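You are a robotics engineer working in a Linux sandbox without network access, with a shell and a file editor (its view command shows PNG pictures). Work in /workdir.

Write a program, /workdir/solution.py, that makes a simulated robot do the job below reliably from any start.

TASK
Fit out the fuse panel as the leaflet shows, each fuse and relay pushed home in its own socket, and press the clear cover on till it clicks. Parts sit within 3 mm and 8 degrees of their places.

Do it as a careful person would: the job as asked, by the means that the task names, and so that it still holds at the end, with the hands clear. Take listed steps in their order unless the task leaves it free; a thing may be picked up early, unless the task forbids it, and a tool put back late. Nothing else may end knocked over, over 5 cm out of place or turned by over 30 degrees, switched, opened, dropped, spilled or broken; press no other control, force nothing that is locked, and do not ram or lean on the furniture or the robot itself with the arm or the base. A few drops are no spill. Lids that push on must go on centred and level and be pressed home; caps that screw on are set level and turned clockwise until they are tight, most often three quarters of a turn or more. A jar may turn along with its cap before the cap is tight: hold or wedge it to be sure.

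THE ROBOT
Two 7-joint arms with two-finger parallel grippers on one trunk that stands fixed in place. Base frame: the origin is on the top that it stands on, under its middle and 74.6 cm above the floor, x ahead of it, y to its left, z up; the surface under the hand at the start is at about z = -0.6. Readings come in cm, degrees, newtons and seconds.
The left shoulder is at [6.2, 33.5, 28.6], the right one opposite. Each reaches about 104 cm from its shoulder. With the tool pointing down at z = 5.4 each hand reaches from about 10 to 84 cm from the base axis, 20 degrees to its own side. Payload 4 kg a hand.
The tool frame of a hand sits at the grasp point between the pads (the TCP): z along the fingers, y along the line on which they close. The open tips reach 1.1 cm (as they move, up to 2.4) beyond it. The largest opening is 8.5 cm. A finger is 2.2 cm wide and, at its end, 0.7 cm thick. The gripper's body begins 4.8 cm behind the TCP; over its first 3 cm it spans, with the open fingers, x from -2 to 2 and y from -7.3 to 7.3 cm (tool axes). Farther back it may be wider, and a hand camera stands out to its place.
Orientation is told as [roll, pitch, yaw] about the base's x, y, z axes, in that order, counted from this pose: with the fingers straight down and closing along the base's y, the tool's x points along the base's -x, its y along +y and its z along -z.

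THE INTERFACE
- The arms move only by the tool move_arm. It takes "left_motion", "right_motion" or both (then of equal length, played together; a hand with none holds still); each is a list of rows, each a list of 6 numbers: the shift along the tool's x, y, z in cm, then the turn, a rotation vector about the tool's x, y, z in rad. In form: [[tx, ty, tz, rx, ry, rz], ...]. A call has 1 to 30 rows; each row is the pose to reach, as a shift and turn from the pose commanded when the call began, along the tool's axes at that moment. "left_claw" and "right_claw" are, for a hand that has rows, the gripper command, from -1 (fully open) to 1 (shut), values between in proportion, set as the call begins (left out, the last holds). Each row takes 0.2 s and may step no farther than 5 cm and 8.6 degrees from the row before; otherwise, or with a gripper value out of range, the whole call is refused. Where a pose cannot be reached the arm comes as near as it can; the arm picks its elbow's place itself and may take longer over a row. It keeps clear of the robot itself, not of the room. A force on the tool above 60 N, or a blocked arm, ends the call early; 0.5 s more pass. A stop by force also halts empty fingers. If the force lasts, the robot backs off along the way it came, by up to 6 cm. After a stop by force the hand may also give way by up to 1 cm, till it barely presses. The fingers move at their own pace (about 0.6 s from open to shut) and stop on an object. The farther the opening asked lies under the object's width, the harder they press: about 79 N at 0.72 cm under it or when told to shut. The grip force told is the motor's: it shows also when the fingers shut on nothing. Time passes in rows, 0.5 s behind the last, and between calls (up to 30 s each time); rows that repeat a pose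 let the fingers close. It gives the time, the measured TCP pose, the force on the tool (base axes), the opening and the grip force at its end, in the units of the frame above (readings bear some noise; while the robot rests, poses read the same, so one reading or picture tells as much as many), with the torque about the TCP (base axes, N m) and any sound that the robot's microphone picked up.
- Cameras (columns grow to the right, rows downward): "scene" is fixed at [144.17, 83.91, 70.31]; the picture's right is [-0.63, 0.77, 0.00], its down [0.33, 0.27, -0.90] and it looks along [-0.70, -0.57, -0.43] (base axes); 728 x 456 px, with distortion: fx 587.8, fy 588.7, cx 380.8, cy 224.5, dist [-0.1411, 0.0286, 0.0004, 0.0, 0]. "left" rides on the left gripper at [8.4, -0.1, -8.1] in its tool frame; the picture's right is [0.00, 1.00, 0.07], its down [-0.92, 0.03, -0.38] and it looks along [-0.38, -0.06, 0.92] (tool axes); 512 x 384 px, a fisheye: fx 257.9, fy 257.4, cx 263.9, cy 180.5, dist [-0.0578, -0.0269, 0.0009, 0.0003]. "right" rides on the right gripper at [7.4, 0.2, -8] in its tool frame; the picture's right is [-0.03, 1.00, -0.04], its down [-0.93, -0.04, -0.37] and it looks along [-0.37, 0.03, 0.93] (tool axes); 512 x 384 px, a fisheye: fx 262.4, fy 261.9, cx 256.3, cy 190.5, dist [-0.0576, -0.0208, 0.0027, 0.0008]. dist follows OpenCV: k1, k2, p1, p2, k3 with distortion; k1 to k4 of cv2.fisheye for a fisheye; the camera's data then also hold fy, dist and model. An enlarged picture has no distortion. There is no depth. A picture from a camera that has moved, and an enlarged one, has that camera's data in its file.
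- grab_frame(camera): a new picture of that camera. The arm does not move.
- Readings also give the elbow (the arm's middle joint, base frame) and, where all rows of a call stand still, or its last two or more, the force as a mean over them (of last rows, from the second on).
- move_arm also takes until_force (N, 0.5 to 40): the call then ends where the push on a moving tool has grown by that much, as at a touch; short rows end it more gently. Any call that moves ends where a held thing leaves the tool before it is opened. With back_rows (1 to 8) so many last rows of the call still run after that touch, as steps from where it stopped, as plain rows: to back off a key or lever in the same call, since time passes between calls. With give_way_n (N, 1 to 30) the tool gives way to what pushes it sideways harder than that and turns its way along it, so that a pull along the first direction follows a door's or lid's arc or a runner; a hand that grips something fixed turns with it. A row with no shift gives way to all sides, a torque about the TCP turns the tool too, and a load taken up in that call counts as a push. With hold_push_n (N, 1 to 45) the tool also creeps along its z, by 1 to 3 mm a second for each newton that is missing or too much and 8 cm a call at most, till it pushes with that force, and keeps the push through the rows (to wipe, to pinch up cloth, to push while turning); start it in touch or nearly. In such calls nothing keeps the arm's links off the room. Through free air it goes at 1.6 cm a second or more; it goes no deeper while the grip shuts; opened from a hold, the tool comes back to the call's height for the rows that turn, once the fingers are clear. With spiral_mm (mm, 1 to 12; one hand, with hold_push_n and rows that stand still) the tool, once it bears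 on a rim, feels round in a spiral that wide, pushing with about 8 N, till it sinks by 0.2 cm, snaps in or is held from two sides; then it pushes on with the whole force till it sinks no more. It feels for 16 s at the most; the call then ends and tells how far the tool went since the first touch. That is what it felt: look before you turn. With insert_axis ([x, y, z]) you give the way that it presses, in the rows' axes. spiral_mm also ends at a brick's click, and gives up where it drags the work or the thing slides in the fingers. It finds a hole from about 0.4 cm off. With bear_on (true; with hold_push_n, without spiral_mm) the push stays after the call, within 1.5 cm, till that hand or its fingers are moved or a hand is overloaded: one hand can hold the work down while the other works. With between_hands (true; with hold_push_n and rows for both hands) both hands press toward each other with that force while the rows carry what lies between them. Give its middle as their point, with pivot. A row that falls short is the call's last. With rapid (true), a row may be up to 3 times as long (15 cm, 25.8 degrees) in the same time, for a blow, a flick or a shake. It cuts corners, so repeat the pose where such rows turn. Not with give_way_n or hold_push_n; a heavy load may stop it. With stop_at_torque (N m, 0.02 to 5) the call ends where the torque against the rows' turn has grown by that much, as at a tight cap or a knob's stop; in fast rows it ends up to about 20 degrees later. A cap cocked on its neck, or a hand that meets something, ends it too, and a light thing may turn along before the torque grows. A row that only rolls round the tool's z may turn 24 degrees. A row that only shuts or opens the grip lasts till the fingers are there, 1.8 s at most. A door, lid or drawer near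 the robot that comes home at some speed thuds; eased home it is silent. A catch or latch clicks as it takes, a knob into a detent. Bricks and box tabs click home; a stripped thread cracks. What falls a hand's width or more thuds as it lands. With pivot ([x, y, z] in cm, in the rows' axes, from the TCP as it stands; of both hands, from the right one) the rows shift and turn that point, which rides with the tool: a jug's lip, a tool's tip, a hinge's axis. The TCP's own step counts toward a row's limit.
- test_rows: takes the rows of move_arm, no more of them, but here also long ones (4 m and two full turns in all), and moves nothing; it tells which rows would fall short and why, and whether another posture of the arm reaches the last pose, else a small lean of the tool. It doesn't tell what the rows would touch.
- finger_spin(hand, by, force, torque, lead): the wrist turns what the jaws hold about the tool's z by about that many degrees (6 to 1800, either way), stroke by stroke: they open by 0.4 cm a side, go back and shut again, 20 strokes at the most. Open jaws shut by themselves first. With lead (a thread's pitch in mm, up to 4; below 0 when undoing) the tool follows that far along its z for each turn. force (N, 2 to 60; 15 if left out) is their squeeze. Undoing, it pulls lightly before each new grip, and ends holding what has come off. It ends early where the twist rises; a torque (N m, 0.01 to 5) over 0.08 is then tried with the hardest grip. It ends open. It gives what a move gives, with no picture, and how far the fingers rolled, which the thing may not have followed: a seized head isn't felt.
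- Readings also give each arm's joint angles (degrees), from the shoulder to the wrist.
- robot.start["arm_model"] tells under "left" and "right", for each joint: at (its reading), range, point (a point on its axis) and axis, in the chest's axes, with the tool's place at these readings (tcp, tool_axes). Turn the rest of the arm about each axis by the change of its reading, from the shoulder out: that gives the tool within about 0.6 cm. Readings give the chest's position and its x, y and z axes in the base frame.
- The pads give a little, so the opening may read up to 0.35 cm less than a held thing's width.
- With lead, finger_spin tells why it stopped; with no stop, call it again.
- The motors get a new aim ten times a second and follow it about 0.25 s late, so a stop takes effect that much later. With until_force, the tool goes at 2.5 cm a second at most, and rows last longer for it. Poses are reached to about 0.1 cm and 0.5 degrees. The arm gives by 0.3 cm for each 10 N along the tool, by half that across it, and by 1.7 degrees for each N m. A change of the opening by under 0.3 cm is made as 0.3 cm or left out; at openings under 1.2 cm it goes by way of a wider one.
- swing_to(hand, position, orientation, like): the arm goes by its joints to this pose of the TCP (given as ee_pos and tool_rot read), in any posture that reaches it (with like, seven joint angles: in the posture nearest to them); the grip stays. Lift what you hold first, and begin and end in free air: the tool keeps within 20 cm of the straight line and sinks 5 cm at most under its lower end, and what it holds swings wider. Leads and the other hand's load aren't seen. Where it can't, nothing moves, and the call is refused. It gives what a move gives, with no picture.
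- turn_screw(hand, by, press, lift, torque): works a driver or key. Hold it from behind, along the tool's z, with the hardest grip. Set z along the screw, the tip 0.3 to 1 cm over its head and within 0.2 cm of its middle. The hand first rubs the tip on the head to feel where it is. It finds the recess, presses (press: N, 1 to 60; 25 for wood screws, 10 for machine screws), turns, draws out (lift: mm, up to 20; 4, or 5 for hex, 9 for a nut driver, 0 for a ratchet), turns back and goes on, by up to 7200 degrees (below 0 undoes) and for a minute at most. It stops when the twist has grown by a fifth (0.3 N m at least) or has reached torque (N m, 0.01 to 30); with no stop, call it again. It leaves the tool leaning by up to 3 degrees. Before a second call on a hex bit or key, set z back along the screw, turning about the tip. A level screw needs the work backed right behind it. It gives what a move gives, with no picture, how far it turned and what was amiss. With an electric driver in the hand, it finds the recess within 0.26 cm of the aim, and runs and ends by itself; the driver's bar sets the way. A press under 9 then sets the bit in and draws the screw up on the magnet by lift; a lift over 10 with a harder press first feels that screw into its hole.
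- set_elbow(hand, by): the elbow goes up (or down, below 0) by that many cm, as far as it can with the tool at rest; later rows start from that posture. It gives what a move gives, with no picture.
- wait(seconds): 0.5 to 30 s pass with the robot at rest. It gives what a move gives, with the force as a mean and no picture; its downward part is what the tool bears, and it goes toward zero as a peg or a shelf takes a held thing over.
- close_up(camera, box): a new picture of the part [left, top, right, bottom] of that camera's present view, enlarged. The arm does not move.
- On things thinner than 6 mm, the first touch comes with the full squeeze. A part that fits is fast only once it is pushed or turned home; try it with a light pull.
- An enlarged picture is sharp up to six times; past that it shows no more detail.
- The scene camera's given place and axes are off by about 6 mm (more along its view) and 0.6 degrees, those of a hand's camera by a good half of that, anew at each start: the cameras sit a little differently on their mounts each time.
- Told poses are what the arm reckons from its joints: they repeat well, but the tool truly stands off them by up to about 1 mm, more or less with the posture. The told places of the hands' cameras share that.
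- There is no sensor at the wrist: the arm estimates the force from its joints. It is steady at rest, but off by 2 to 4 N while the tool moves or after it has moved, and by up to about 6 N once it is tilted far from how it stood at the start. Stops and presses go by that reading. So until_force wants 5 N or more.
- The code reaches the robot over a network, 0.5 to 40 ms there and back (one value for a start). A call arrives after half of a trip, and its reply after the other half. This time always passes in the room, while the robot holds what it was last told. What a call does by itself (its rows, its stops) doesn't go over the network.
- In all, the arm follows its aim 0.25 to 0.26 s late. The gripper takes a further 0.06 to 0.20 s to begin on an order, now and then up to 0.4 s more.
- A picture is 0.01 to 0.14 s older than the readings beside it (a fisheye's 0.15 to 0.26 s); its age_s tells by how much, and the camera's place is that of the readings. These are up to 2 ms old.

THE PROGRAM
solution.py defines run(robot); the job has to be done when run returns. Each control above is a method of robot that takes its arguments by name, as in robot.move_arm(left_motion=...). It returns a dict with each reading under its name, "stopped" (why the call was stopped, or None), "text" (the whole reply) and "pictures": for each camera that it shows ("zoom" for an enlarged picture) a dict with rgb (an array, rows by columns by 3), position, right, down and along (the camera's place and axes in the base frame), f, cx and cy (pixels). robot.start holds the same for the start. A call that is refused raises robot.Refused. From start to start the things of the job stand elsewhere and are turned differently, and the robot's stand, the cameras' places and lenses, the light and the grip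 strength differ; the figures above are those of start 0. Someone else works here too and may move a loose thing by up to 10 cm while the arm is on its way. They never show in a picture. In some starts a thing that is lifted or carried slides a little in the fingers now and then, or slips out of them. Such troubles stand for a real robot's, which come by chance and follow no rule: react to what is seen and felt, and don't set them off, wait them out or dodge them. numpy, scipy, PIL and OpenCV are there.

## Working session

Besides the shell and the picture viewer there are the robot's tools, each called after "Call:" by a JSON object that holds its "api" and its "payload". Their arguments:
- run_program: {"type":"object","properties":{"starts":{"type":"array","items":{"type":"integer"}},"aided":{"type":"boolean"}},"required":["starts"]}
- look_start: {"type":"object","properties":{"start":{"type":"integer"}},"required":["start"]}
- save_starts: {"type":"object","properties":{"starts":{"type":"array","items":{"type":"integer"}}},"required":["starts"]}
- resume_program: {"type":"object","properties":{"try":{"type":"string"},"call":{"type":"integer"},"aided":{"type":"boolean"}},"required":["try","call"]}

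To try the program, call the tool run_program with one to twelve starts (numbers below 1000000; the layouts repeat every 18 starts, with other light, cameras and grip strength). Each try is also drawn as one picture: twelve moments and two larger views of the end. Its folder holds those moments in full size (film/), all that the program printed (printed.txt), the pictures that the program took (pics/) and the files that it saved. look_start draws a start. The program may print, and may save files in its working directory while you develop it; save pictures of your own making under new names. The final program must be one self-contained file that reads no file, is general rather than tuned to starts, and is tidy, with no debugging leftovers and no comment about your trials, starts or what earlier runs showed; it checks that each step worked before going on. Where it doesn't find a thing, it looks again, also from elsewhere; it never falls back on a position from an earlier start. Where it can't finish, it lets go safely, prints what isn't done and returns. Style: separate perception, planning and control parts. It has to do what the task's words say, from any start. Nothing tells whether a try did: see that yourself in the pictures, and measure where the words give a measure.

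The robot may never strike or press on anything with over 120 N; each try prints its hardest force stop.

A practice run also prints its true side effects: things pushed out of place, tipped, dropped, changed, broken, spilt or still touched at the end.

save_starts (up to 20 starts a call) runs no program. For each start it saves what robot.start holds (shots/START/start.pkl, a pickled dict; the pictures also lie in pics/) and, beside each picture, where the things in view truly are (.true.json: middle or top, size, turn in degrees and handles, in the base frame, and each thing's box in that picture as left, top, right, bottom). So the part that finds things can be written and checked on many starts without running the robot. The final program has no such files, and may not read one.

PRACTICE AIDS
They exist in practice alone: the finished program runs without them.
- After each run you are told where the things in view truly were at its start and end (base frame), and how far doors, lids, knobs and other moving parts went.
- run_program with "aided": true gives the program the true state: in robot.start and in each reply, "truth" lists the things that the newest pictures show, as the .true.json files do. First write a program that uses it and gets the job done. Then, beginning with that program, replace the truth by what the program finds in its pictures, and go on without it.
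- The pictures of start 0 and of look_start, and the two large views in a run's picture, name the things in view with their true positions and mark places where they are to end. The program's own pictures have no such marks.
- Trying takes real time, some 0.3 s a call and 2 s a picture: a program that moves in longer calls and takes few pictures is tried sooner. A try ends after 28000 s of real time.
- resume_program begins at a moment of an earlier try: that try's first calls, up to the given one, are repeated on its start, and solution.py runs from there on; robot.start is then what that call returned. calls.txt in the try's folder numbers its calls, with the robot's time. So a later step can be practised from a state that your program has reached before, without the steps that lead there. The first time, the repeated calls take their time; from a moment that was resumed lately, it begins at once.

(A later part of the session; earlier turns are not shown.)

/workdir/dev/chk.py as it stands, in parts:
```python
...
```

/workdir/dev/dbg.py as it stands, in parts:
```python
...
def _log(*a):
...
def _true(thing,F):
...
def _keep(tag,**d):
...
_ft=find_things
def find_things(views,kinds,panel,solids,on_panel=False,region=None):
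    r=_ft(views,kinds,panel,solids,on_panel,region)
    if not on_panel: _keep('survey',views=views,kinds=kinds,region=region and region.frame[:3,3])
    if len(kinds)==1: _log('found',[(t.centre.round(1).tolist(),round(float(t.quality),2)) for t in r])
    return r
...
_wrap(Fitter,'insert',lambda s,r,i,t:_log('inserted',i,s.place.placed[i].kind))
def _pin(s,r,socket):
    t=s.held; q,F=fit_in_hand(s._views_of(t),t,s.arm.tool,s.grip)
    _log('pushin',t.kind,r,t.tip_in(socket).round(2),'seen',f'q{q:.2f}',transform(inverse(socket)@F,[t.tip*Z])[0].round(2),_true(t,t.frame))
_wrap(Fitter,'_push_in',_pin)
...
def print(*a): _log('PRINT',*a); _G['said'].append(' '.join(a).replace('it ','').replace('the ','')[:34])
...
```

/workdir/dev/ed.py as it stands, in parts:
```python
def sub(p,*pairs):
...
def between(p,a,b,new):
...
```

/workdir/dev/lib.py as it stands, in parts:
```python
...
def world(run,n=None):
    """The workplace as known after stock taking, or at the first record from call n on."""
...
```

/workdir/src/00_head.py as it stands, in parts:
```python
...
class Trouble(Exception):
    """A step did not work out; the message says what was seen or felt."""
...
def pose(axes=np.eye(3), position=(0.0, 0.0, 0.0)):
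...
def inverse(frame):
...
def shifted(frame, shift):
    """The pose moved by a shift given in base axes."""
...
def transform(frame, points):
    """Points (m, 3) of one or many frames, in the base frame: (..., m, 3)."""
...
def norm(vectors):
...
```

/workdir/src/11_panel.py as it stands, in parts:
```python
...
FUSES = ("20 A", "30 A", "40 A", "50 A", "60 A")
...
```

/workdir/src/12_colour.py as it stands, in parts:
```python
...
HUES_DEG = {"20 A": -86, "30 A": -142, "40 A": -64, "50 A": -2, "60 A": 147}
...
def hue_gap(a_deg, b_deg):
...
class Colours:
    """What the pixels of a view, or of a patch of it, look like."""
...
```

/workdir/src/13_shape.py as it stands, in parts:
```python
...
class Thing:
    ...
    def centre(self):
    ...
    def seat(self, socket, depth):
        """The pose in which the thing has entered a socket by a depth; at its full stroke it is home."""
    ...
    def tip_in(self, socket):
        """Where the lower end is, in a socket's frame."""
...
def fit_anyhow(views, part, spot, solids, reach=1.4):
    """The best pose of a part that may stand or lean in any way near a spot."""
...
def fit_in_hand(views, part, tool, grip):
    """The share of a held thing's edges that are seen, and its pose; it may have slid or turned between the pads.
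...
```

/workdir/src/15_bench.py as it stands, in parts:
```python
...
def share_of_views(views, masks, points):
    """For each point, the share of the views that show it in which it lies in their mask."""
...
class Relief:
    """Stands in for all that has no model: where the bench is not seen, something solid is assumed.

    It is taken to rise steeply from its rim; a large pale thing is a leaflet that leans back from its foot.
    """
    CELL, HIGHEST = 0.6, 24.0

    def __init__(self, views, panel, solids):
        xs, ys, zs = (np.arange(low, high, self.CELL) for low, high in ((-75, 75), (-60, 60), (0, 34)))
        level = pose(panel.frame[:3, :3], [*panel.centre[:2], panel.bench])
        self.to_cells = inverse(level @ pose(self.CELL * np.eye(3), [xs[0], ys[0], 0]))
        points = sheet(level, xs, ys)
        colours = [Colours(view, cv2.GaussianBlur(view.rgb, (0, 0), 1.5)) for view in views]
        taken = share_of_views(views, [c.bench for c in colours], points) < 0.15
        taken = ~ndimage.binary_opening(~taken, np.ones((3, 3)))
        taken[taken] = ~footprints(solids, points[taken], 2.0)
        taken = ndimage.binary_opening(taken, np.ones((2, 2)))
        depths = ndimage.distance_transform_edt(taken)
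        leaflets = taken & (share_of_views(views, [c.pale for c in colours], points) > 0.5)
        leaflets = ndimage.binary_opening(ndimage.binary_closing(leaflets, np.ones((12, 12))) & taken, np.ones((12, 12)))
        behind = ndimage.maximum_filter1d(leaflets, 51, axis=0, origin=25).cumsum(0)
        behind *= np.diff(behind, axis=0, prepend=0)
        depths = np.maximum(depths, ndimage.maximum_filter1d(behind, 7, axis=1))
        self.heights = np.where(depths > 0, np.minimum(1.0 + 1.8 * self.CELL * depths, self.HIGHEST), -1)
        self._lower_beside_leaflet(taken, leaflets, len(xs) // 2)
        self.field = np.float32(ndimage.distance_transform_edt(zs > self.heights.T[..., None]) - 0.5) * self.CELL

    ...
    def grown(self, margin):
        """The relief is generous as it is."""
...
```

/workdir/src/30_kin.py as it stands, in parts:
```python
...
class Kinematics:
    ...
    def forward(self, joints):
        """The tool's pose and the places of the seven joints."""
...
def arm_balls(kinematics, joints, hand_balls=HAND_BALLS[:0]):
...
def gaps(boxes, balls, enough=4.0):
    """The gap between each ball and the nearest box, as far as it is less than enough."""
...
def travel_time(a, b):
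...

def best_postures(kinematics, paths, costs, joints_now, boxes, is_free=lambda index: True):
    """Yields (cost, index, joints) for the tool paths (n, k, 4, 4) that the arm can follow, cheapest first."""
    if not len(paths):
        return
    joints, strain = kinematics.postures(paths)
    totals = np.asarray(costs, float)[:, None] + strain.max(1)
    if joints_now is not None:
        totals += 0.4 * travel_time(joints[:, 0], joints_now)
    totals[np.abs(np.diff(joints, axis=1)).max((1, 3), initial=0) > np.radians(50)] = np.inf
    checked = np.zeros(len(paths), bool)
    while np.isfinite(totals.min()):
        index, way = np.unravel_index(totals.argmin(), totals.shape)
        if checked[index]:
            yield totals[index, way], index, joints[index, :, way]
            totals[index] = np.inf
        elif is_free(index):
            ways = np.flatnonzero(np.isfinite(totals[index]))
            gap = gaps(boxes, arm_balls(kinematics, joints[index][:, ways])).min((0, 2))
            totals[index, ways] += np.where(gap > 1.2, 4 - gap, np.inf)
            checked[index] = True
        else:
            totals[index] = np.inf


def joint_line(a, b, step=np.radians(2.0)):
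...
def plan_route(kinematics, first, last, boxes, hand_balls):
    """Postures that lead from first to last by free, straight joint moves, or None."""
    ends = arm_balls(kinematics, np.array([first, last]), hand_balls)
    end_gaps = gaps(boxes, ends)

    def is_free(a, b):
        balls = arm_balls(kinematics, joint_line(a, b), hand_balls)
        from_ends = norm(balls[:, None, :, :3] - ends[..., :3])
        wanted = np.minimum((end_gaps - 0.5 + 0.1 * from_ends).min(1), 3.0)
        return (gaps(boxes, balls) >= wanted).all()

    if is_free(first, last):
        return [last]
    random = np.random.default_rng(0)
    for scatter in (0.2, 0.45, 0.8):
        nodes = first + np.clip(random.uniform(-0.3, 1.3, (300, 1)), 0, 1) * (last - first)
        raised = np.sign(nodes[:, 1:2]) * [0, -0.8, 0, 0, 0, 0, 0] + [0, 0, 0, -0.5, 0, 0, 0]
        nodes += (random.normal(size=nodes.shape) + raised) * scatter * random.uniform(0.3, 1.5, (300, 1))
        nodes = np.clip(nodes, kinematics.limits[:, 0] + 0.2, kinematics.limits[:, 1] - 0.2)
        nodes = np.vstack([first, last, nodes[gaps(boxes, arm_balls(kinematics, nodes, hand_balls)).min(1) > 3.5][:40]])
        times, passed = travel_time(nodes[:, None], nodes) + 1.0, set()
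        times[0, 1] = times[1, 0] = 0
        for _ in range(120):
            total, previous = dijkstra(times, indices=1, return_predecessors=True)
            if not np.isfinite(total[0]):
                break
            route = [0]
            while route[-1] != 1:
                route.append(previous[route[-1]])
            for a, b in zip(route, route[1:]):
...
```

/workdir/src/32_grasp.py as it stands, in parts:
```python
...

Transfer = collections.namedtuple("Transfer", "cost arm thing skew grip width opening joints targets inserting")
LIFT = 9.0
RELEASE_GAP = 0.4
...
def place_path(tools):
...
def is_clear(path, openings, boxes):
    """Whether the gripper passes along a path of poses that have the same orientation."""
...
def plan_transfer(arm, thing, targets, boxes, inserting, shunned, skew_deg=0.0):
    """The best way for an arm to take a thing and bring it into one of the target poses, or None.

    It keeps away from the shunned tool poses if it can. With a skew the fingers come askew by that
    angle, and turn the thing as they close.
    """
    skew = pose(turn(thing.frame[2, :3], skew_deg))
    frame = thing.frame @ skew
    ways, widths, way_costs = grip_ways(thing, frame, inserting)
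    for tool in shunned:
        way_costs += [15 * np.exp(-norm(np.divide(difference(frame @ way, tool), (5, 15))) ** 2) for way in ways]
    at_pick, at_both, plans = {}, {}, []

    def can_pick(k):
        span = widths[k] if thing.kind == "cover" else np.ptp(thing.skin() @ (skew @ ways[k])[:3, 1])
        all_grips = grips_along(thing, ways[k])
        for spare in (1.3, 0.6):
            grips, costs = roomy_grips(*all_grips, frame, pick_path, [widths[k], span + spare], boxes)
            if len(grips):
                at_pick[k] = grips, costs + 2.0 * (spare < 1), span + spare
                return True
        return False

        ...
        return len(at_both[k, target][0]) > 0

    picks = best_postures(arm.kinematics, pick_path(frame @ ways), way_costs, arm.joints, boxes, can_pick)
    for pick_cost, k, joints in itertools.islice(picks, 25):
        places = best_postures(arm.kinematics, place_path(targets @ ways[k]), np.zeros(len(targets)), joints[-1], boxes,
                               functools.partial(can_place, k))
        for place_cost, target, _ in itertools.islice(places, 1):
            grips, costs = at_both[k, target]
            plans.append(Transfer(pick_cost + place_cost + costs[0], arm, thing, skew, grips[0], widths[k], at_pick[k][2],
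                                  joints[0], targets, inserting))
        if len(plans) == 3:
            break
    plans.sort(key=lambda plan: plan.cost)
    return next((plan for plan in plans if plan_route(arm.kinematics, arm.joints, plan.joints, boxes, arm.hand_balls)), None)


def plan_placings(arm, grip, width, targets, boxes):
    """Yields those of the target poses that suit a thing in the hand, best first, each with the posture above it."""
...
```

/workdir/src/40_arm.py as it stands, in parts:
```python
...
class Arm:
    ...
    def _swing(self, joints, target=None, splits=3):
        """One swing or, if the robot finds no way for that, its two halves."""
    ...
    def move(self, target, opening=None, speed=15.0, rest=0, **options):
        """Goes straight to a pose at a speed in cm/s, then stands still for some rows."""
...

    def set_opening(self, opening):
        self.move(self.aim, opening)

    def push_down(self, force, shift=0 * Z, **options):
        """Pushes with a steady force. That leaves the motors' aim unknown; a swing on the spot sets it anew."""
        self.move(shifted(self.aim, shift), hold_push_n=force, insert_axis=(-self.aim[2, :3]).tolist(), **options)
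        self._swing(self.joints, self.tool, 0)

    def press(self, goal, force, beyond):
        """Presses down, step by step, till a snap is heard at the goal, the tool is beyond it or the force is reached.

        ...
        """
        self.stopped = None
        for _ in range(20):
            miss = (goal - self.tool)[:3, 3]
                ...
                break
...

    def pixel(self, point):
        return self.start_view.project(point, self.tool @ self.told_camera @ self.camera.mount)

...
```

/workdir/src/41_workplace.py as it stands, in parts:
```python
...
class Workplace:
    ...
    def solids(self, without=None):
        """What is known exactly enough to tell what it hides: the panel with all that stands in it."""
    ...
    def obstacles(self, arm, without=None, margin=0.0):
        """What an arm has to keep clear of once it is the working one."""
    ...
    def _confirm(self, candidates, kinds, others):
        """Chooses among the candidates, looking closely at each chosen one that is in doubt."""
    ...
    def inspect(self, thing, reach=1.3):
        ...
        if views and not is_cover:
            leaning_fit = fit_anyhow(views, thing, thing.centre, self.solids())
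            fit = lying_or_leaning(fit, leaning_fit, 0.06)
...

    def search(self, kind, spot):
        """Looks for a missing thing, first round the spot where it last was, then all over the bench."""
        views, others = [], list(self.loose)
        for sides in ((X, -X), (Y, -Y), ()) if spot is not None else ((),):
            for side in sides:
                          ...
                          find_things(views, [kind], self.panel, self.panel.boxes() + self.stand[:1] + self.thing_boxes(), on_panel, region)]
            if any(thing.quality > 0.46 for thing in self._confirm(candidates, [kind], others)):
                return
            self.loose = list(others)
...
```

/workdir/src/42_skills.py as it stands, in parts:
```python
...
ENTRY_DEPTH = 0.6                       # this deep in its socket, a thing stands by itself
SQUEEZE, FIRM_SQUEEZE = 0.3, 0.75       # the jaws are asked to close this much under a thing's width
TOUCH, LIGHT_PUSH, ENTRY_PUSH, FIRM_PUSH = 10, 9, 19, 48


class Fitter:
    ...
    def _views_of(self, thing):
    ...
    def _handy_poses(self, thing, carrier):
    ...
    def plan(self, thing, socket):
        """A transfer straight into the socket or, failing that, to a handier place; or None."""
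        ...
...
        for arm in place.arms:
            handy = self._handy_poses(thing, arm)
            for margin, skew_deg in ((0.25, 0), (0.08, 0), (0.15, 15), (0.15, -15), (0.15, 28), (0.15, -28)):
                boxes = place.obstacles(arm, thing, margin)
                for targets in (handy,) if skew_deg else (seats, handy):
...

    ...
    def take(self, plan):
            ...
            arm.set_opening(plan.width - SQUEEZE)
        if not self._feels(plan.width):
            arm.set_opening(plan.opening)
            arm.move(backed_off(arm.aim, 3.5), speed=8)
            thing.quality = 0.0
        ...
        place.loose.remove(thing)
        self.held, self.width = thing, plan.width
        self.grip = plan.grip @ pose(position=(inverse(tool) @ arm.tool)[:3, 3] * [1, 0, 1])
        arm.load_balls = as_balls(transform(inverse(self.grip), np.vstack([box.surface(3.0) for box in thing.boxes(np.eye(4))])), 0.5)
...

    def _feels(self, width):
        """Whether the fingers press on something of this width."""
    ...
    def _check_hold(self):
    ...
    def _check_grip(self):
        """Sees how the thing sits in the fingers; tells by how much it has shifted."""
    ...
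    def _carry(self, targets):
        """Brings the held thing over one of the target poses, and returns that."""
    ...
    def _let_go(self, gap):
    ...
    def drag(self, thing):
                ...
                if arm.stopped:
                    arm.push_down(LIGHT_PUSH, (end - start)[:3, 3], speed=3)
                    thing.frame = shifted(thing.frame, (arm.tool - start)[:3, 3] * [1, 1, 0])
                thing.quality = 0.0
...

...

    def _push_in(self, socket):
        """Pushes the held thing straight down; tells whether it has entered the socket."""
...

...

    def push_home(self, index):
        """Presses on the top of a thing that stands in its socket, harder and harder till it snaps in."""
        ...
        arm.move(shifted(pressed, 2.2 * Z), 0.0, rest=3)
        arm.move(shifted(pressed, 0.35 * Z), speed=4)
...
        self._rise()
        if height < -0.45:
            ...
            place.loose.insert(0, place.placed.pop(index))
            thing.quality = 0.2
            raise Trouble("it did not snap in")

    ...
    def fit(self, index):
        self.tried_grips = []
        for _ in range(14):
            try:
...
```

View /tmp/m.png

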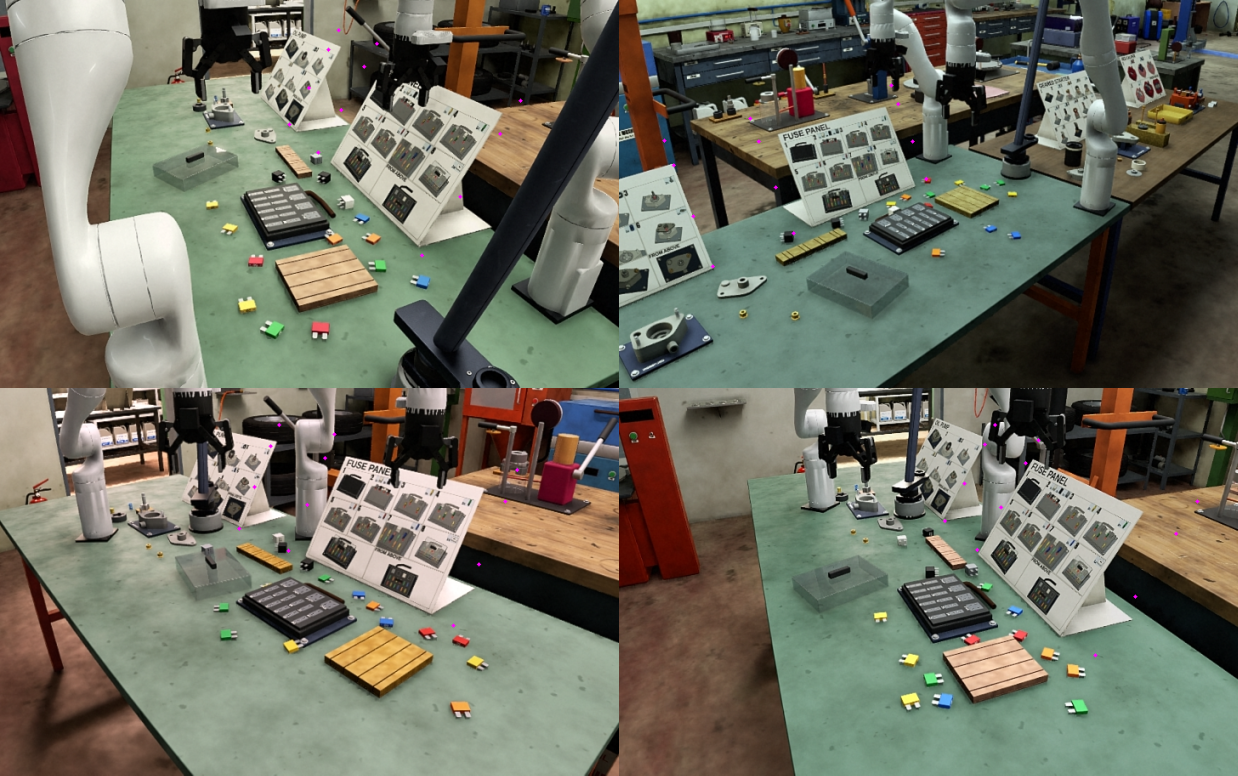

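```bash
cd /workdir && sed -n 112,126p src/14_find.py; grep -n "HUES_DEG =" src/*.py; cat > dev/e.py <<'E'
from ed import *
# relief
sub('src/15_bench.py',
('a large pale thing is a leaflet that leans back from its foot.','a large thing behind the panel is a leaflet that leans back from its foot.'),
('''    CELL, HIGHEST = 0.6, 24.0
''','''    CELL = 0.6
'''),
('''        colours = [Colours(view, cv2.GaussianBlur(view.rgb, (0, 0), 1.5)) for view in views]
        taken = share_of_views(views, [c.bench for c in colours], points) < 0.15
''','''        taken = share_of_views(views, [Colours(view, cv2.GaussianBlur(view.rgb, (0, 0), 1.5)).bench for view in views], points) < 0.15
'''),
('''        leaflets = taken & (share_of_views(views, [c.pale for c in colours], points) > 0.5)
        leaflets = ndimage.binary_opening(ndimage.binary_closing(leaflets, np.ones((12, 12))) & taken, np.ones((12, 12)))
''','''        leaflets = ndimage.binary_opening(taken, np.ones((12, 12))) & (ys[:, None] > 15)
        highest = np.where((ys[:, None] > 15) & (np.abs(xs) > 38), 29.0, 24.0)
'''),
('self.HIGHEST','highest'))
# routes
sub('src/30_kin.py',
('''def best_postures(''','''def detour(kinematics, a, b):
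    """The length of the tool's path in a straight joint move, and by how much it exceeds the straight line."""
    places = kinematics.forward(np.linspace(a, b, 7))[0][..., :3, 3]
    length = norm(np.diff(places, axis=0)).sum(0)
    return length, length - norm(places[-1] - places[0])


def best_postures('''),
('''            checked[index] = True
''','''            if joints_now is not None:
                totals[index, ways] += 0.15 * detour(kinematics, joints_now, joints[index, 0, ways])[1]
            checked[index] = True
'''),
('''        nodes = first + np.clip(random.uniform(-0.3, 1.3, (300, 1)), 0, 1) * (last - first)
''','''        nodes = first + np.clip(random.uniform(-0.3, 1.3, (100, 1, 1)), 0, 1) * (last - first)
'''),
('''        raised = np.sign(nodes[:, 1:2]) *''','''        raised = np.sign(nodes[..., 1:2]) *'''),
('''        nodes += (random.normal(size=nodes.shape) + raised) * scatter * random.uniform(0.3, 1.5, (300, 1))
''','''        nodes = nodes + (random.normal(size=(100, 24, 7)) + raised) * scatter * random.uniform(0.3, 1.5, (100, 1, 1))
'''),
('''        nodes = np.vstack([first, last, nodes[gaps(boxes, arm_balls(kinematics, nodes, hand_balls)).min(1) > 3.5][:40]])
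        times, passed = travel_time(nodes[:, None], nodes) + 1.0, set()
''','''        room = gaps(boxes, arm_balls(kinematics, nodes, hand_balls), 8.0).min(-1)
        stray = norm(kinematics.forward(nodes)[0][..., None, :3, 3] - end_places).sum(-1)
        choice = np.where(room > 3.5, stray - 5 * room, np.inf).argmin(1)
        nodes = np.vstack([first, last, nodes[range(100), choice][room.max(1) > 3.5][:45]])
        times, passed = travel_time(nodes[:, None], nodes) + 0.1 * detour(kinematics, nodes[:, None], nodes)[0] + 1.0, set()
'''),
('''    end_gaps = gaps(boxes, ends)
''','''    end_gaps, end_places = gaps(boxes, ends), kinematics.forward(np.array([first, last]))[0][:, :3, 3]
'''))
# arm
between('src/40_arm.py','    def push_down(','    def pixel(','''    def press(self, goal, is_enough):
        """Goes down through a pose, step by step, till the height above it and the push are enough; then eases off.

        The arm yields sideways under the load, and would tip what it presses on; each step makes up for that.
        Tells at which height it has ended.
        """
        self.stopped, free_force = None, self.force
        for _ in range(30):
            miss, force = (goal - self.tool)[:3, 3], self.force - free_force
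            if self.stopped or is_enough(-miss[2], force[2]):
                break
            aim = shifted(self.aim, 0.7 * (miss + 0.02 * force * (force[2] > 5)) * [1, 1, 0] - 0.23 * Z)
            self.move(aim)
            self.aim = self.tool if self.stopped else aim
        height = (self.tool - goal)[2, 3]
        self.move(shifted(goal, height * Z), speed=8)
        return height

''')
# skills
between('src/42_skills.py','    def _push_in(self, socket):','    def push_home(self, index):','''    def _push_in(self, socket, trial_push):
        """Pushes the held thing down, and harder once it begins to sink; tells whether it has entered the socket."""
        arm, thing = self.arm, self.held
        arm.move(thing.seat(socket, -0.45) @ self.grip, until_force=TOUCH)
        self._check_hold()
        if thing.tip_in(socket)[2] > 1.0:
            raise Trouble("something is in its way")
        arm.set_opening(self.width - FIRM_SQUEEZE)
        arm.press(thing.seat(socket, ENTRY_DEPTH) @ self.grip,
                  lambda height, push: height < 0 or push > (ENTRY_PUSH if height < ENTRY_DEPTH - 0.16 else trial_push))
        self._check_hold()
        if arm.snapped or thing.tip_in(socket)[2] < -0.4:
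            return True
        arm.move(thing.seat(socket, -0.45) @ self.grip, speed=4)
        return False

    def insert(self, index, targets):
        """Stands the held thing in its socket, feeling round for the mouth if need be, and lets go of it."""
        place, arm, thing = self.place, self.arm, self.held
        target = self._carry(targets)
        socket = pose(target[:3, :3], place.panel.socket(index)[:3, 3])
        arm.snapped = False
        for trial_push, count in ((10, 7), (14, 15), (ENTRY_PUSH, 5)):
            arm.move(thing.seat(socket, -3.6) @ self.grip, rest=2)
            if self._check_grip() > 0.3:
                if not is_clear(place_path(shifted(target, 0.4 * Z) @ self.grip), [self.width], place.obstacles(arm)):
                    raise Trouble("it has slid in the fingers")
                arm.move(thing.seat(socket, -3.6) @ self.grip)
            if any(self._push_in(socket @ pose(position=(x, y, 0)), trial_push) for x, y in PROBES[:count]):
                thing.frame = target
                place.placed[index] = thing
                self._let_go(RELEASE_GAP)
                return
        raise Trouble("it did not find its socket")

''')
sub('src/42_skills.py',
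('''TOUCH, LIGHT_PUSH, ENTRY_PUSH, FIRM_PUSH = 10, 9, 19, 48
''','''TOUCH, ENTRY_PUSH, FIRM_PUSH = 10, 19, 46
PROBES = ((0, 0), (0.15, 0), (-0.15, 0), (0, 0.17), (0, -0.17), (0.3, 0), (-0.3, 0), (0.15, 0.17), (-0.15, -0.17),
          (0.15, -0.17), (-0.15, 0.17), (0.45, 0), (-0.45, 0), (0.6, 0), (-0.6, 0))
'''),
('''        arm.move(shifted(pressed, 0.35 * Z), speed=4)
        height = arm.press(pressed, FIRM_PUSH, 0.45)
''','''        arm.move(shifted(pressed, 0.75 * Z), speed=4)
        height = arm.press(pressed, lambda height, push: height < -0.45 or push > (12 if arm.snapped and height < 0.2 else FIRM_PUSH))
'''),
('''            thing.quality = 0.2
''','''            thing.quality = 0.2 if thing.kind == "cover" else 0.0       # on the dark panel the cover hardly shows
'''),
('''                    arm.push_down(LIGHT_PUSH, (end - start)[:3, 3], speed=3)
''','''                    arm.move(shifted(arm.aim, (end - start)[:3, 3] - 0.6 * Z), speed=3)
                    arm.take_up_aim()
'''),
('''        for arm in place.arms:
            handy = self._handy_poses(thing, arm)
            for margin, skew_deg in ((0.25, 0), (0.08, 0), (0.15, 15), (0.15, -15), (0.15, 28), (0.15, -28)):
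''','''        square, askew = ((0.25, 0), (0.08, 0)), ((0.15, 15), (0.15, -15), (0.15, 28), (0.15, -28))
        for manners, arm in itertools.product((square, askew), place.arms):
            handy = self._handy_poses(thing, arm)
            for margin, skew_deg in manners:
'''),
('''        if not self._feels(plan.width):
            arm.set_opening(plan.opening)
''','''        self.width, self.grip = plan.width, plan.grip
        if plan.width + 0.2 <= arm.opening < plan.span:
            self.width, self.grip = arm.opening, plan.skew @ plan.grip
        if not self._feels(self.width):
            arm.set_opening(plan.opening)
'''),
('''        self.held, self.width = thing, plan.width
        self.grip = plan.grip @ pose(''','''        self.held = thing
        self.grip = self.grip @ pose('''),
('for _ in range(14):','for _ in range(20):'))
sub('src/40_arm.py',('''    def set_opening(self, opening):''','''    def take_up_aim(self):
        """Sets the motors' aim to where the tool stands, so that it no longer bears on anything."""
        self._swing(self.joints, self.tool, 0)

    def set_opening(self, opening):'''))
sub('src/32_grasp.py',
('skew grip width opening joints','skew grip width span opening joints'),
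('at_pick[k] = grips, costs + 2.0 * (spare < 1), span + spare','at_pick[k] = grips, costs + 2.0 * (spare < 1), span, span + spare'),
('widths[k], at_pick[k][2],','widths[k], *at_pick[k][2:],'),
('and turn the thing as they close.','and may turn the thing as they close.'))
sub('src/41_workplace.py',
('leaning_fit = fit_anyhow(views, thing, thing.centre, self.solids())','leaning_fit = fit_anyhow(views, thing, thing.centre, self.solids() + [box.grown(-0.2) for box in self.floor])'),
('''            if any(thing.quality > 0.46 for thing in self._confirm(candidates, [kind], others)):
''','''            candidates = [thing for thing in candidates if all(norm(thing.centre - other.centre) > 1.9 for other in known)]
            if any(thing.quality > 0.46 and has_own_hue(thing, self.casts_deg) for thing in self._confirm(candidates, [kind], others)):
'''),
('''        views, others = [], list(self.loose)
''','''        views, others, known = [], list(self.loose), [*self.loose, *self.placed.values()]
'''))
sub('src/14_find.py',('''def find_things(''','''def has_own_hue(thing, casts_deg):
    """Whether a fuse's hue is nearer to that of its rating than to any other."""
    hue = thing.hue - np.mean(casts_deg)
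    return not thing.is_fuse or min(FUSES, key=lambda kind: hue_gap(hue, HUES_DEG[kind]) - 3 * (kind == thing.kind)) == thing.kind


def find_things('''))
sub('dev/dbg.py',("def _pin(s,r,socket):\n    t=s.held; q,F=fit_in_hand(s._views_of(t),t,s.arm.tool,s.grip)\n    _log('pushin',t.kind,r,t.tip_in(socket).round(2),'seen',f'q{q:.2f}',transform(inverse(socket)@F,[t.tip*Z])[0].round(2),_true(t,t.frame))",
"def _pin(s,r,socket,push):\n    t=s.held; V=s._views_of(t); F=s.arm.tool@inverse(s.grip)\n    _log('pushin',t.kind,r,t.tip_in(socket).round(2),push,_true(t,F))\n    if r: _keep('in',thing=t,views=V,F=F,socket=socket,tool=s.arm.tool)"))
E
(cd dev && python e.py); cat > dev/t56.py <<'E'
exec(open('/workdir/dev/lib.py').read())
def show(a,q0,q1,B):
    t0=time.time(); R=plan_route(a.kinematics,q0,q1,B,a.hand_balls); dt=time.time()-t0
    if R is None: print('none',dt); return
    P=np.vstack([a.kinematics.forward(joint_line(x,y))[0][:,:3,3] for x,y in zip([q0]+R,R)])
    print(len(R),round(dt,1),np.degrees(q1).round(),P.min(0).round(),P.max(0).round(),norm(np.diff(P,axis=0)).sum().round())
for run,n,q,kind,near,idx in (('022_start9',162,[-12,45,-1,75,5,63,39],'fan',(59,45),13),('022_start5',150,None,'fan',(61,39),13),('018_start13',180,[-30,33,-26,94,16,57,41],'horn',(23,10),14)):
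    w=world(run,n); a=w.arms[0]
    if q: a.joints=np.radians(q)
    t=min((t for t in w.loose if t.kind==kind),key=lambda t:norm(t.centre[:2]-near)); t0=time.time(); r=Fitter(w).plan(t,w.panel.socket(idx)); print(run,t.centre,round(time.time()-t0,1),r.inserting,r.cost)
    B=w.obstacles(a); show(a,a.joints,r.joints,B)
    T,q1=next(plan_placings(type('A',(),dict(kinematics=a.kinematics,joints=r.joints)),r.grip,r.width,r.targets,B)); show(a,r.joints,q1,B)
show(a,a.joints,np.radians([-113.629,-47.915,137.85,115.292,-127.01,-83.379,-0.275]),B)
E
python dev/t56.py; dev/notes.sh 022_start5 130 167 | grep plan
```

```text
            return max(1 - (hue_gap(thing.hue, HUES_DEG[kind] + cast_deg) / 40) ** 2, 0)
        if {thing.kind, kind} <= set(PALE_RELAYS):
            return min(1 + 2 * thing.horn_evidence * (1 if kind == "horn" else -1), 1.2)
        return thing.kind == kind

    choices = []
    for cast_deg in casts_deg:
        merits = np.reshape([thing.quality * fitness(thing, kind, cast_deg) for thing in distinct for kind in kinds], (-1, len(kinds)))
        rows, columns = linear_sum_assignment(-merits)
        choices.append((merits[rows, columns].sum(), [(r, c) for r, c in zip(rows, columns) if merits[r, c] > 0.3]))
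    pairs = max(choices)[1]
    for row, column in pairs:
        distinct[row].kind = kinds[column]
    return [distinct[row] for row, _ in pairs]

src/12_colour.py:5:HUES_DEG = {"20 A": -86, "30 A": -142, "40 A": -64, "50 A": -2, "60 A": 147}
022_start9 [59.432 45.604  0.5  ] 1.3 True 20.47443692882462
2 0.3 [-27.  40.  24. 117. -87.  58. 146.] [54. 45. 10.] [60. 49. 12.] 12.0
2 0.4 [ 75.  38.  24. 108.  17.  70.  35.] [30. 18. 11.] [54. 49. 16.] 44.0
022_start5 [61.63  39.871  0.581] 4.6 False 3.3037751013834225
1 0.0 [ -7.  46.  20.  73. 149. -70. -59.] [61. 42.  7.] [61. 46. 14.] 8.0
1 0.0 [ -8.  38.  24.  95. 143. -54. -70.] [55. 42. 11.] [61. 45. 14.] 7.0
018_start13 [23.483  9.638  0.285] 5.2 False 5.227476151927413
1 0.0 [ 15.  31.  -0. 119. -32.  58. -27.] [28. 13. 12.] [52. 43. 16.] 39.0
1 0.0 [ 16.  35.  -0. 113. -45.  52. -41.] [28.  6. 11.] [36. 13. 12.] 11.0
none 3.379668712615967
153 plan fan [61.6 39.8 0.6] left insert y tilt 45 skew 0 cost 20
```

```bash
cd /workdir && dev/build.sh rec.py dbg.py && python dev/chk.py; wc -l src/*.py solution.py; cat dev/build.sh
```

```text
2325 solution.py
undefined set() unused {'zlib', '__getattr__', '_'}
   114 src/00_head.py
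    69 src/10_view.py
   187 src/11_panel.py
    67 src/12_colour.py
   349 src/13_shape.py
   149 src/14_find.py
    88 src/15_bench.py
   241 src/30_kin.py
    46 src/31_views.py
   210 src/32_grasp.py
   143 src/40_arm.py
   215 src/41_workplace.py
   302 src/42_skills.py
    27 src/50_job.py
  2325 solution.py
  4532 total
#!/bin/bash
# build.sh [dev files...]
cd /workdir
python - "$@" <<'P'
import glob,sys
parts=[open(f).read().strip('\n') for f in sorted(glob.glob('src/*.py'))+['dev/'+f for f in sys.argv[1:]]]
open('solution.py','w').write('\n\n\n'.join(parts)+'\n')
P
python -c "import ast;ast.parse(open('solution.py').read())" && wc -l solution.py
```

```bash
cd /workdir && cat src/50_job.py src/42_skills.py
```

```text
# ======================================================================================
# The job
# ======================================================================================

LEAFLET_ORDER = (*RELAYS, *FUSES, "cover")


def run(robot):
    place = Workplace(robot)
    fitter = Fitter(place)
    try:
        place.take_stock()
    except Trouble as trouble:
        print(f"Nothing is fitted: {trouble}.")
        return
    to_do = sorted(range(len(place.labels)), key=lambda index: LEAFLET_ORDER.index(place.labels[index]))
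    try:
        for index in list(to_do):
            if (place.labels[index] != "cover" or to_do == [index]) and fitter.fit(index):
                to_do.remove(index)
    except Trouble as trouble:
        print(f"Stopping: {trouble}.")
    place.park(place.arm)
    if to_do:
        print("Not fitted:", ", ".join(place.labels[index] for index in to_do))
    else:
        print("All relays and fuses are home, and the cover is on.")
# ======================================================================================
# Control: taking, laying down, inserting and pushing home
# ======================================================================================

ENTRY_DEPTH = 0.6                       # this deep in its socket, a thing stands by itself
SQUEEZE, FIRM_SQUEEZE = 0.3, 0.75       # the jaws are asked to close this much under a thing's width
TOUCH, ENTRY_PUSH, FIRM_PUSH = 10, 19, 46
PROBES = ((0, 0), (0.15, 0), (-0.15, 0), (0, 0.17), (0, -0.17), (0.3, 0), (-0.3, 0), (0.15, 0.17), (-0.15, -0.17),
          (0.15, -0.17), (-0.15, 0.17), (0.45, 0), (-0.45, 0), (0.6, 0), (-0.6, 0))


class Fitter:
    def __init__(self, place):
        self.place = place
        self.held, self.grip, self.width = None, None, None
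        self.last_seen = {}
        self.tried_grips = []

    @property
    def arm(self):
        return self.place.arm

    def _views_of(self, thing):
        return self.arm.wide_views() if thing.kind == "cover" else [self.arm.close_up(thing.centre, thing.radius + 0.8)]

    def _lose(self, thing):
        place = self.place
        self.last_seen[thing.kind] = thing.centre
        place.loose = [other for other in place.loose if other is not thing]
        place.placed = {index: other for index, other in place.placed.items() if other is not thing}

    # ---- choosing what to do

    def _spots(self, thing, carrier):
        place = self.place
        return free_spots(thing, carrier, place.arms[0], place.panel, place.clutter(thing))

    def _handy_poses(self, thing, carrier):
        place = self.place
        return handy_poses(thing, self._spots(thing, carrier), place.arms[0], place.clutter(thing))

    def plan(self, thing, socket):
        """A transfer straight into the socket or, failing that, to a handier place; or None."""
        place = self.place
        seats = both_ways_round(thing.seat(socket, min(ENTRY_DEPTH, 0.5 * thing.stroke)))
        square, askew = ((0.25, 0), (0.08, 0)), ((0.15, 15), (0.15, -15), (0.15, 28), (0.15, -28))
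        for manners, arm in itertools.product((square, askew), place.arms):
            handy = self._handy_poses(thing, arm)
            for margin, skew_deg in manners:
                boxes = place.obstacles(arm, thing, margin)
                for targets in (handy,) if skew_deg else (seats, handy):
                    plan = plan_transfer(arm, thing, targets, boxes, targets is seats, self.tried_grips, skew_deg)
                    if plan:
                        return plan
        return None

    # ---- taking and holding

    def _look_again(self, thing):
        """Checks from close by that the thing is still where the plan has it, and sharpens its pose."""
        place, before = self.place, thing.frame
        views, solids = self._views_of(thing), place.solids(thing)
        if not place.lies_squarely(thing):
            quality, frame = best_fit(views, thing, [before], (0.15, 0.15, 0.01, 0.3, 0.3, 1), solids)
        elif thing.kind == "cover":
            quality, frame = best_fit(views, thing, [before], (0.1, 0.1, 0.004, 0.1, 0.1, 1), solids)
        else:
            quality, frame = fit_lying(views, thing, thing.centre, place.panel.bench, solids)
        if quality < min(0.45, 0.65 * thing.quality):
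            thing.quality = 0.0
            raise Trouble("it does not look as expected")
        thing.frame = min(both_ways_round(frame), key=lambda way: difference(way, before)[1])
        distance, degrees = difference(thing.frame, before)
        if distance > 0.5 or degrees > 7:
            raise Trouble("it lies a little differently")

    def take(self, plan):
        place, arm, thing = self.place, plan.arm, plan.thing
        high, hover, _, _ = pick_path(thing.frame @ plan.skew @ plan.grip)
        place.use(arm)
        arm.travel(high, plan.joints, place.obstacles(arm))
        arm.move(hover, plan.opening, rest=3)
        self._look_again(thing)
        _, _, tool, lifted = pick_path(thing.frame @ plan.skew @ plan.grip)
        self.tried_grips.append(tool)
        arm.move(backed_off(tool, 3.5))
        arm.move(tool, until_force=TOUCH)
        if difference(arm.tool, tool)[0] < 0.3:
            arm.set_opening(plan.width - SQUEEZE)
        self.width, self.grip = plan.width, plan.grip
        if plan.width + 0.2 <= arm.opening < plan.span:
            self.width, self.grip = arm.opening, plan.skew @ plan.grip
        if not self._feels(self.width):
            arm.set_opening(plan.opening)
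            arm.move(backed_off(arm.aim, 3.5), speed=8)
            thing.quality = 0.0
            raise Trouble("the fingers did not close on it")
        place.loose.remove(thing)
        self.held = thing
        self.grip = self.grip @ pose(position=(inverse(tool) @ arm.tool)[:3, 3] * [1, 0, 1])
        arm.load_balls = as_balls(transform(inverse(self.grip), np.vstack([box.surface(3.0) for box in thing.boxes(np.eye(4))])), 0.5)
        arm.move(lifted, speed=10, rest=2)
        self._check_grip()

    def _feels(self, width):
        """Whether the fingers press on something of this width."""
        return self.arm.squeeze > 5 and -0.4 < self.arm.opening - width < 0.2

    def _check_hold(self):
        if not self._feels(self.width):
            raise Trouble("it has slipped out of the fingers")
        self.held.frame = self.arm.tool @ inverse(self.grip)

    def _check_grip(self):
        """Sees how the thing sits in the fingers; tells by how much it has shifted."""
        self._check_hold()
        thing, before = self.held, self.held.frame
        share, frame = fit_in_hand(self._views_of(thing), thing, self.arm.tool, self.grip)
        if share < 0.3:
            raise Trouble("it cannot be made out in the fingers")
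        thing.frame, self.grip = frame, inverse(frame) @ self.arm.tool
        return norm(transform(frame, thing.skin()) - transform(before, thing.skin())).max()

    def _carry(self, targets):
        """Brings the held thing over one of the target poses, and returns that."""
        arm, boxes = self.arm, self.place.obstacles(self.arm)
        for target, joints in itertools.islice(plan_placings(arm, self.grip, self.width, targets, boxes), 3):
            try:
                arm.travel(place_path(target @ self.grip)[0], joints, boxes)
                return target
            except Trouble as trouble:
                self.held.frame = arm.tool @ inverse(self.grip)
                self._check_hold()
                print(f"Trying another way: {trouble}")
                self._rise()
        raise Trouble("it cannot be brought there as it is held")

    def _rise(self):
        self.arm.move(shifted(self.arm.aim, LIFT * Z), speed=10)

    def _let_go(self, gap):
        self.held, self.arm.load_balls = None, HAND_BALLS[:0]
        self.arm.set_opening(self.width + gap)
        self._rise()

    def lay_down(self, targets):
        arm, thing = self.arm, self.held
        target = self._carry(targets)
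        arm.move(shifted(target, 2.5 * Z) @ self.grip)
        self._check_hold()
        arm.move(shifted(target, 0.03 * Z) @ self.grip, until_force=TOUCH)
        self._check_hold()
        thing.frame = target
        self.place.loose.insert(0, thing)
        self._let_go(1.3)

    def drag(self, thing):
        """Draws a thing that cannot be gripped where it lies into the open, under the fingertips."""
        place = self.place
        for arm in place.arms if thing.centre[2] < place.panel.centre[2] else ():
            boxes = place.obstacles(arm, thing)
            plan = plan_drag(arm, thing, place.panel, boxes, place.clutter(thing))
            if plan:
                (above, start, end, _), joints = plan
                place.use(arm)
                arm.travel(above, joints, boxes)
                arm.move(shifted(start, 2 * Z), 0.0, rest=3)
                arm.move(shifted(start, -1.4 * Z), until_force=TOUCH)
                if arm.stopped:
                    arm.move(shifted(arm.aim, (end - start)[:3, 3] - 0.6 * Z), speed=3)
                    arm.take_up_aim()
                    thing.frame = shifted(thing.frame, (arm.tool - start)[:3, 3] * [1, 1, 0])
                thing.quality = 0.0
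                self._rise()
                return
        thing.quality = 0.0
        raise Trouble("the fingers cannot get at it")

    # ---- fitting

    def _push_in(self, socket, trial_push):
        """Pushes the held thing down, and harder once it begins to sink; tells whether it has entered the socket."""
        arm, thing = self.arm, self.held
        arm.move(thing.seat(socket, -0.45) @ self.grip, until_force=TOUCH)
        self._check_hold()
        if thing.tip_in(socket)[2] > 1.0:
            raise Trouble("something is in its way")
        arm.set_opening(self.width - FIRM_SQUEEZE)
        arm.press(thing.seat(socket, ENTRY_DEPTH) @ self.grip,
                  lambda height, push: height < 0 or push > (ENTRY_PUSH if height < ENTRY_DEPTH - 0.16 else trial_push))
        self._check_hold()
        if arm.snapped or thing.tip_in(socket)[2] < -0.4:
            return True
        arm.move(thing.seat(socket, -0.45) @ self.grip, speed=4)
        return False

    def insert(self, index, targets):
        """Stands the held thing in its socket, feeling round for the mouth if need be, and lets go of it."""
        place, arm, thing = self.place, self.arm, self.held
        target = self._carry(targets)
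        socket = pose(target[:3, :3], place.panel.socket(index)[:3, 3])
        arm.snapped = False
        for trial_push, count in ((10, 7), (14, 15), (ENTRY_PUSH, 5)):
            arm.move(thing.seat(socket, -3.6) @ self.grip, rest=2)
            if self._check_grip() > 0.3:
                if not is_clear(place_path(shifted(target, 0.4 * Z) @ self.grip), [self.width], place.obstacles(arm)):
                    raise Trouble("it has slid in the fingers")
                arm.move(thing.seat(socket, -3.6) @ self.grip)
            if any(self._push_in(socket @ pose(position=(x, y, 0)), trial_push) for x, y in PROBES[:count]):
                thing.frame = target
                place.placed[index] = thing
                self._let_go(RELEASE_GAP)
                return
        raise Trouble("it did not find its socket")

    def push_home(self, index):
        """Presses on the top of a thing that stands in its socket, harder and harder till it snaps in."""
        place, arm = self.place, self.arm
        thing = place.placed[index]
        home = thing.seat(place.panel.socket(index), thing.stroke)
        plan = plan_press(arm, thing, home, place.obstacles(arm, thing))
        if not plan:
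            raise Trouble("its socket is out of reach")
        pressed, joints = plan
        arm.travel(shifted(pressed, LIFT * Z), joints, place.obstacles(arm))
        arm.move(shifted(pressed, 2.2 * Z), 0.0, rest=3)
        arm.move(shifted(pressed, 0.75 * Z), speed=4)
        height = arm.press(pressed, lambda height, push: height < -0.45 or push > (12 if arm.snapped and height < 0.2 else FIRM_PUSH))
        self._rise()
        if height < -0.45:
            self._lose(thing)
            raise Trouble("it does not stand in its socket")
        thing.frame = shifted(home, max(height, 0) * Z)
        if height > 0.3 or not arm.snapped:
            place.loose.insert(0, place.placed.pop(index))
            thing.quality = 0.2 if thing.kind == "cover" else 0.0       # on the dark panel the cover hardly shows
            raise Trouble("it did not snap in")

    def recover(self):
        """Leaves the hand empty and in free air."""
        place, arm, thing = self.place, self.arm, self.held
        if gaps(place.obstacles(arm), carried(arm.tool, arm.hand_balls)).min() < 2.0:
            self._rise()
        if thing is None:
            return
        arm.wait()
        for poses in (lambda: self._handy_poses(thing, arm), lambda: poses_as_held(thing, self._spots(thing, arm))):
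            if arm.squeeze > 5:
                try:
                    self.width = arm.opening
                    self.lay_down(poses())
                    thing.quality = 0.0
                    return
                except Trouble as trouble:
                    print(f"Not laid down: {trouble}")
        self._lose(thing)
        if arm.squeeze > 5:
            arm.move(shifted(arm.aim, -30 * Z), until_force=TOUCH)
        self._let_go(1.3)

    def _locate(self, kind):
        """A loose thing of a kind whose pose is known; one that is in doubt or has gone astray comes first."""
        place = self.place
        thing = next((thing for thing in place.loose if thing.kind == kind), None)
        if thing and thing.quality == 0.0:
            spot = thing.frame
            place.inspect(thing, 3.0)
            if thing.quality < 0.45:
                thing.frame = spot
                self._lose(thing)
        if not thing or kind in self.last_seen:
            place.search(kind, self.last_seen.pop(kind, None))
        return next(thing for thing in place.loose if thing.kind == kind)

    def advance(self, index):
        """Takes the next step for a socket; tells whether its thing is home."""
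        place = self.place
        if index in place.placed:
            self.push_home(index)
            return True
        thing = self._locate(place.labels[index])
        plan = self.plan(thing, place.panel.socket(index))
        if not plan:
            self.drag(thing)
            return False
        self.take(plan)
        if plan.inserting:
            self.insert(index, plan.targets)
        else:
            self.lay_down(plan.targets)
        return False

    def fit(self, index):
        self.tried_grips = []
        for _ in range(20):
            try:
                if self.advance(index):
                    return True
            except Trouble as trouble:
                print(f"{self.place.labels[index]}: {trouble}")
                self.recover()
        return False
```

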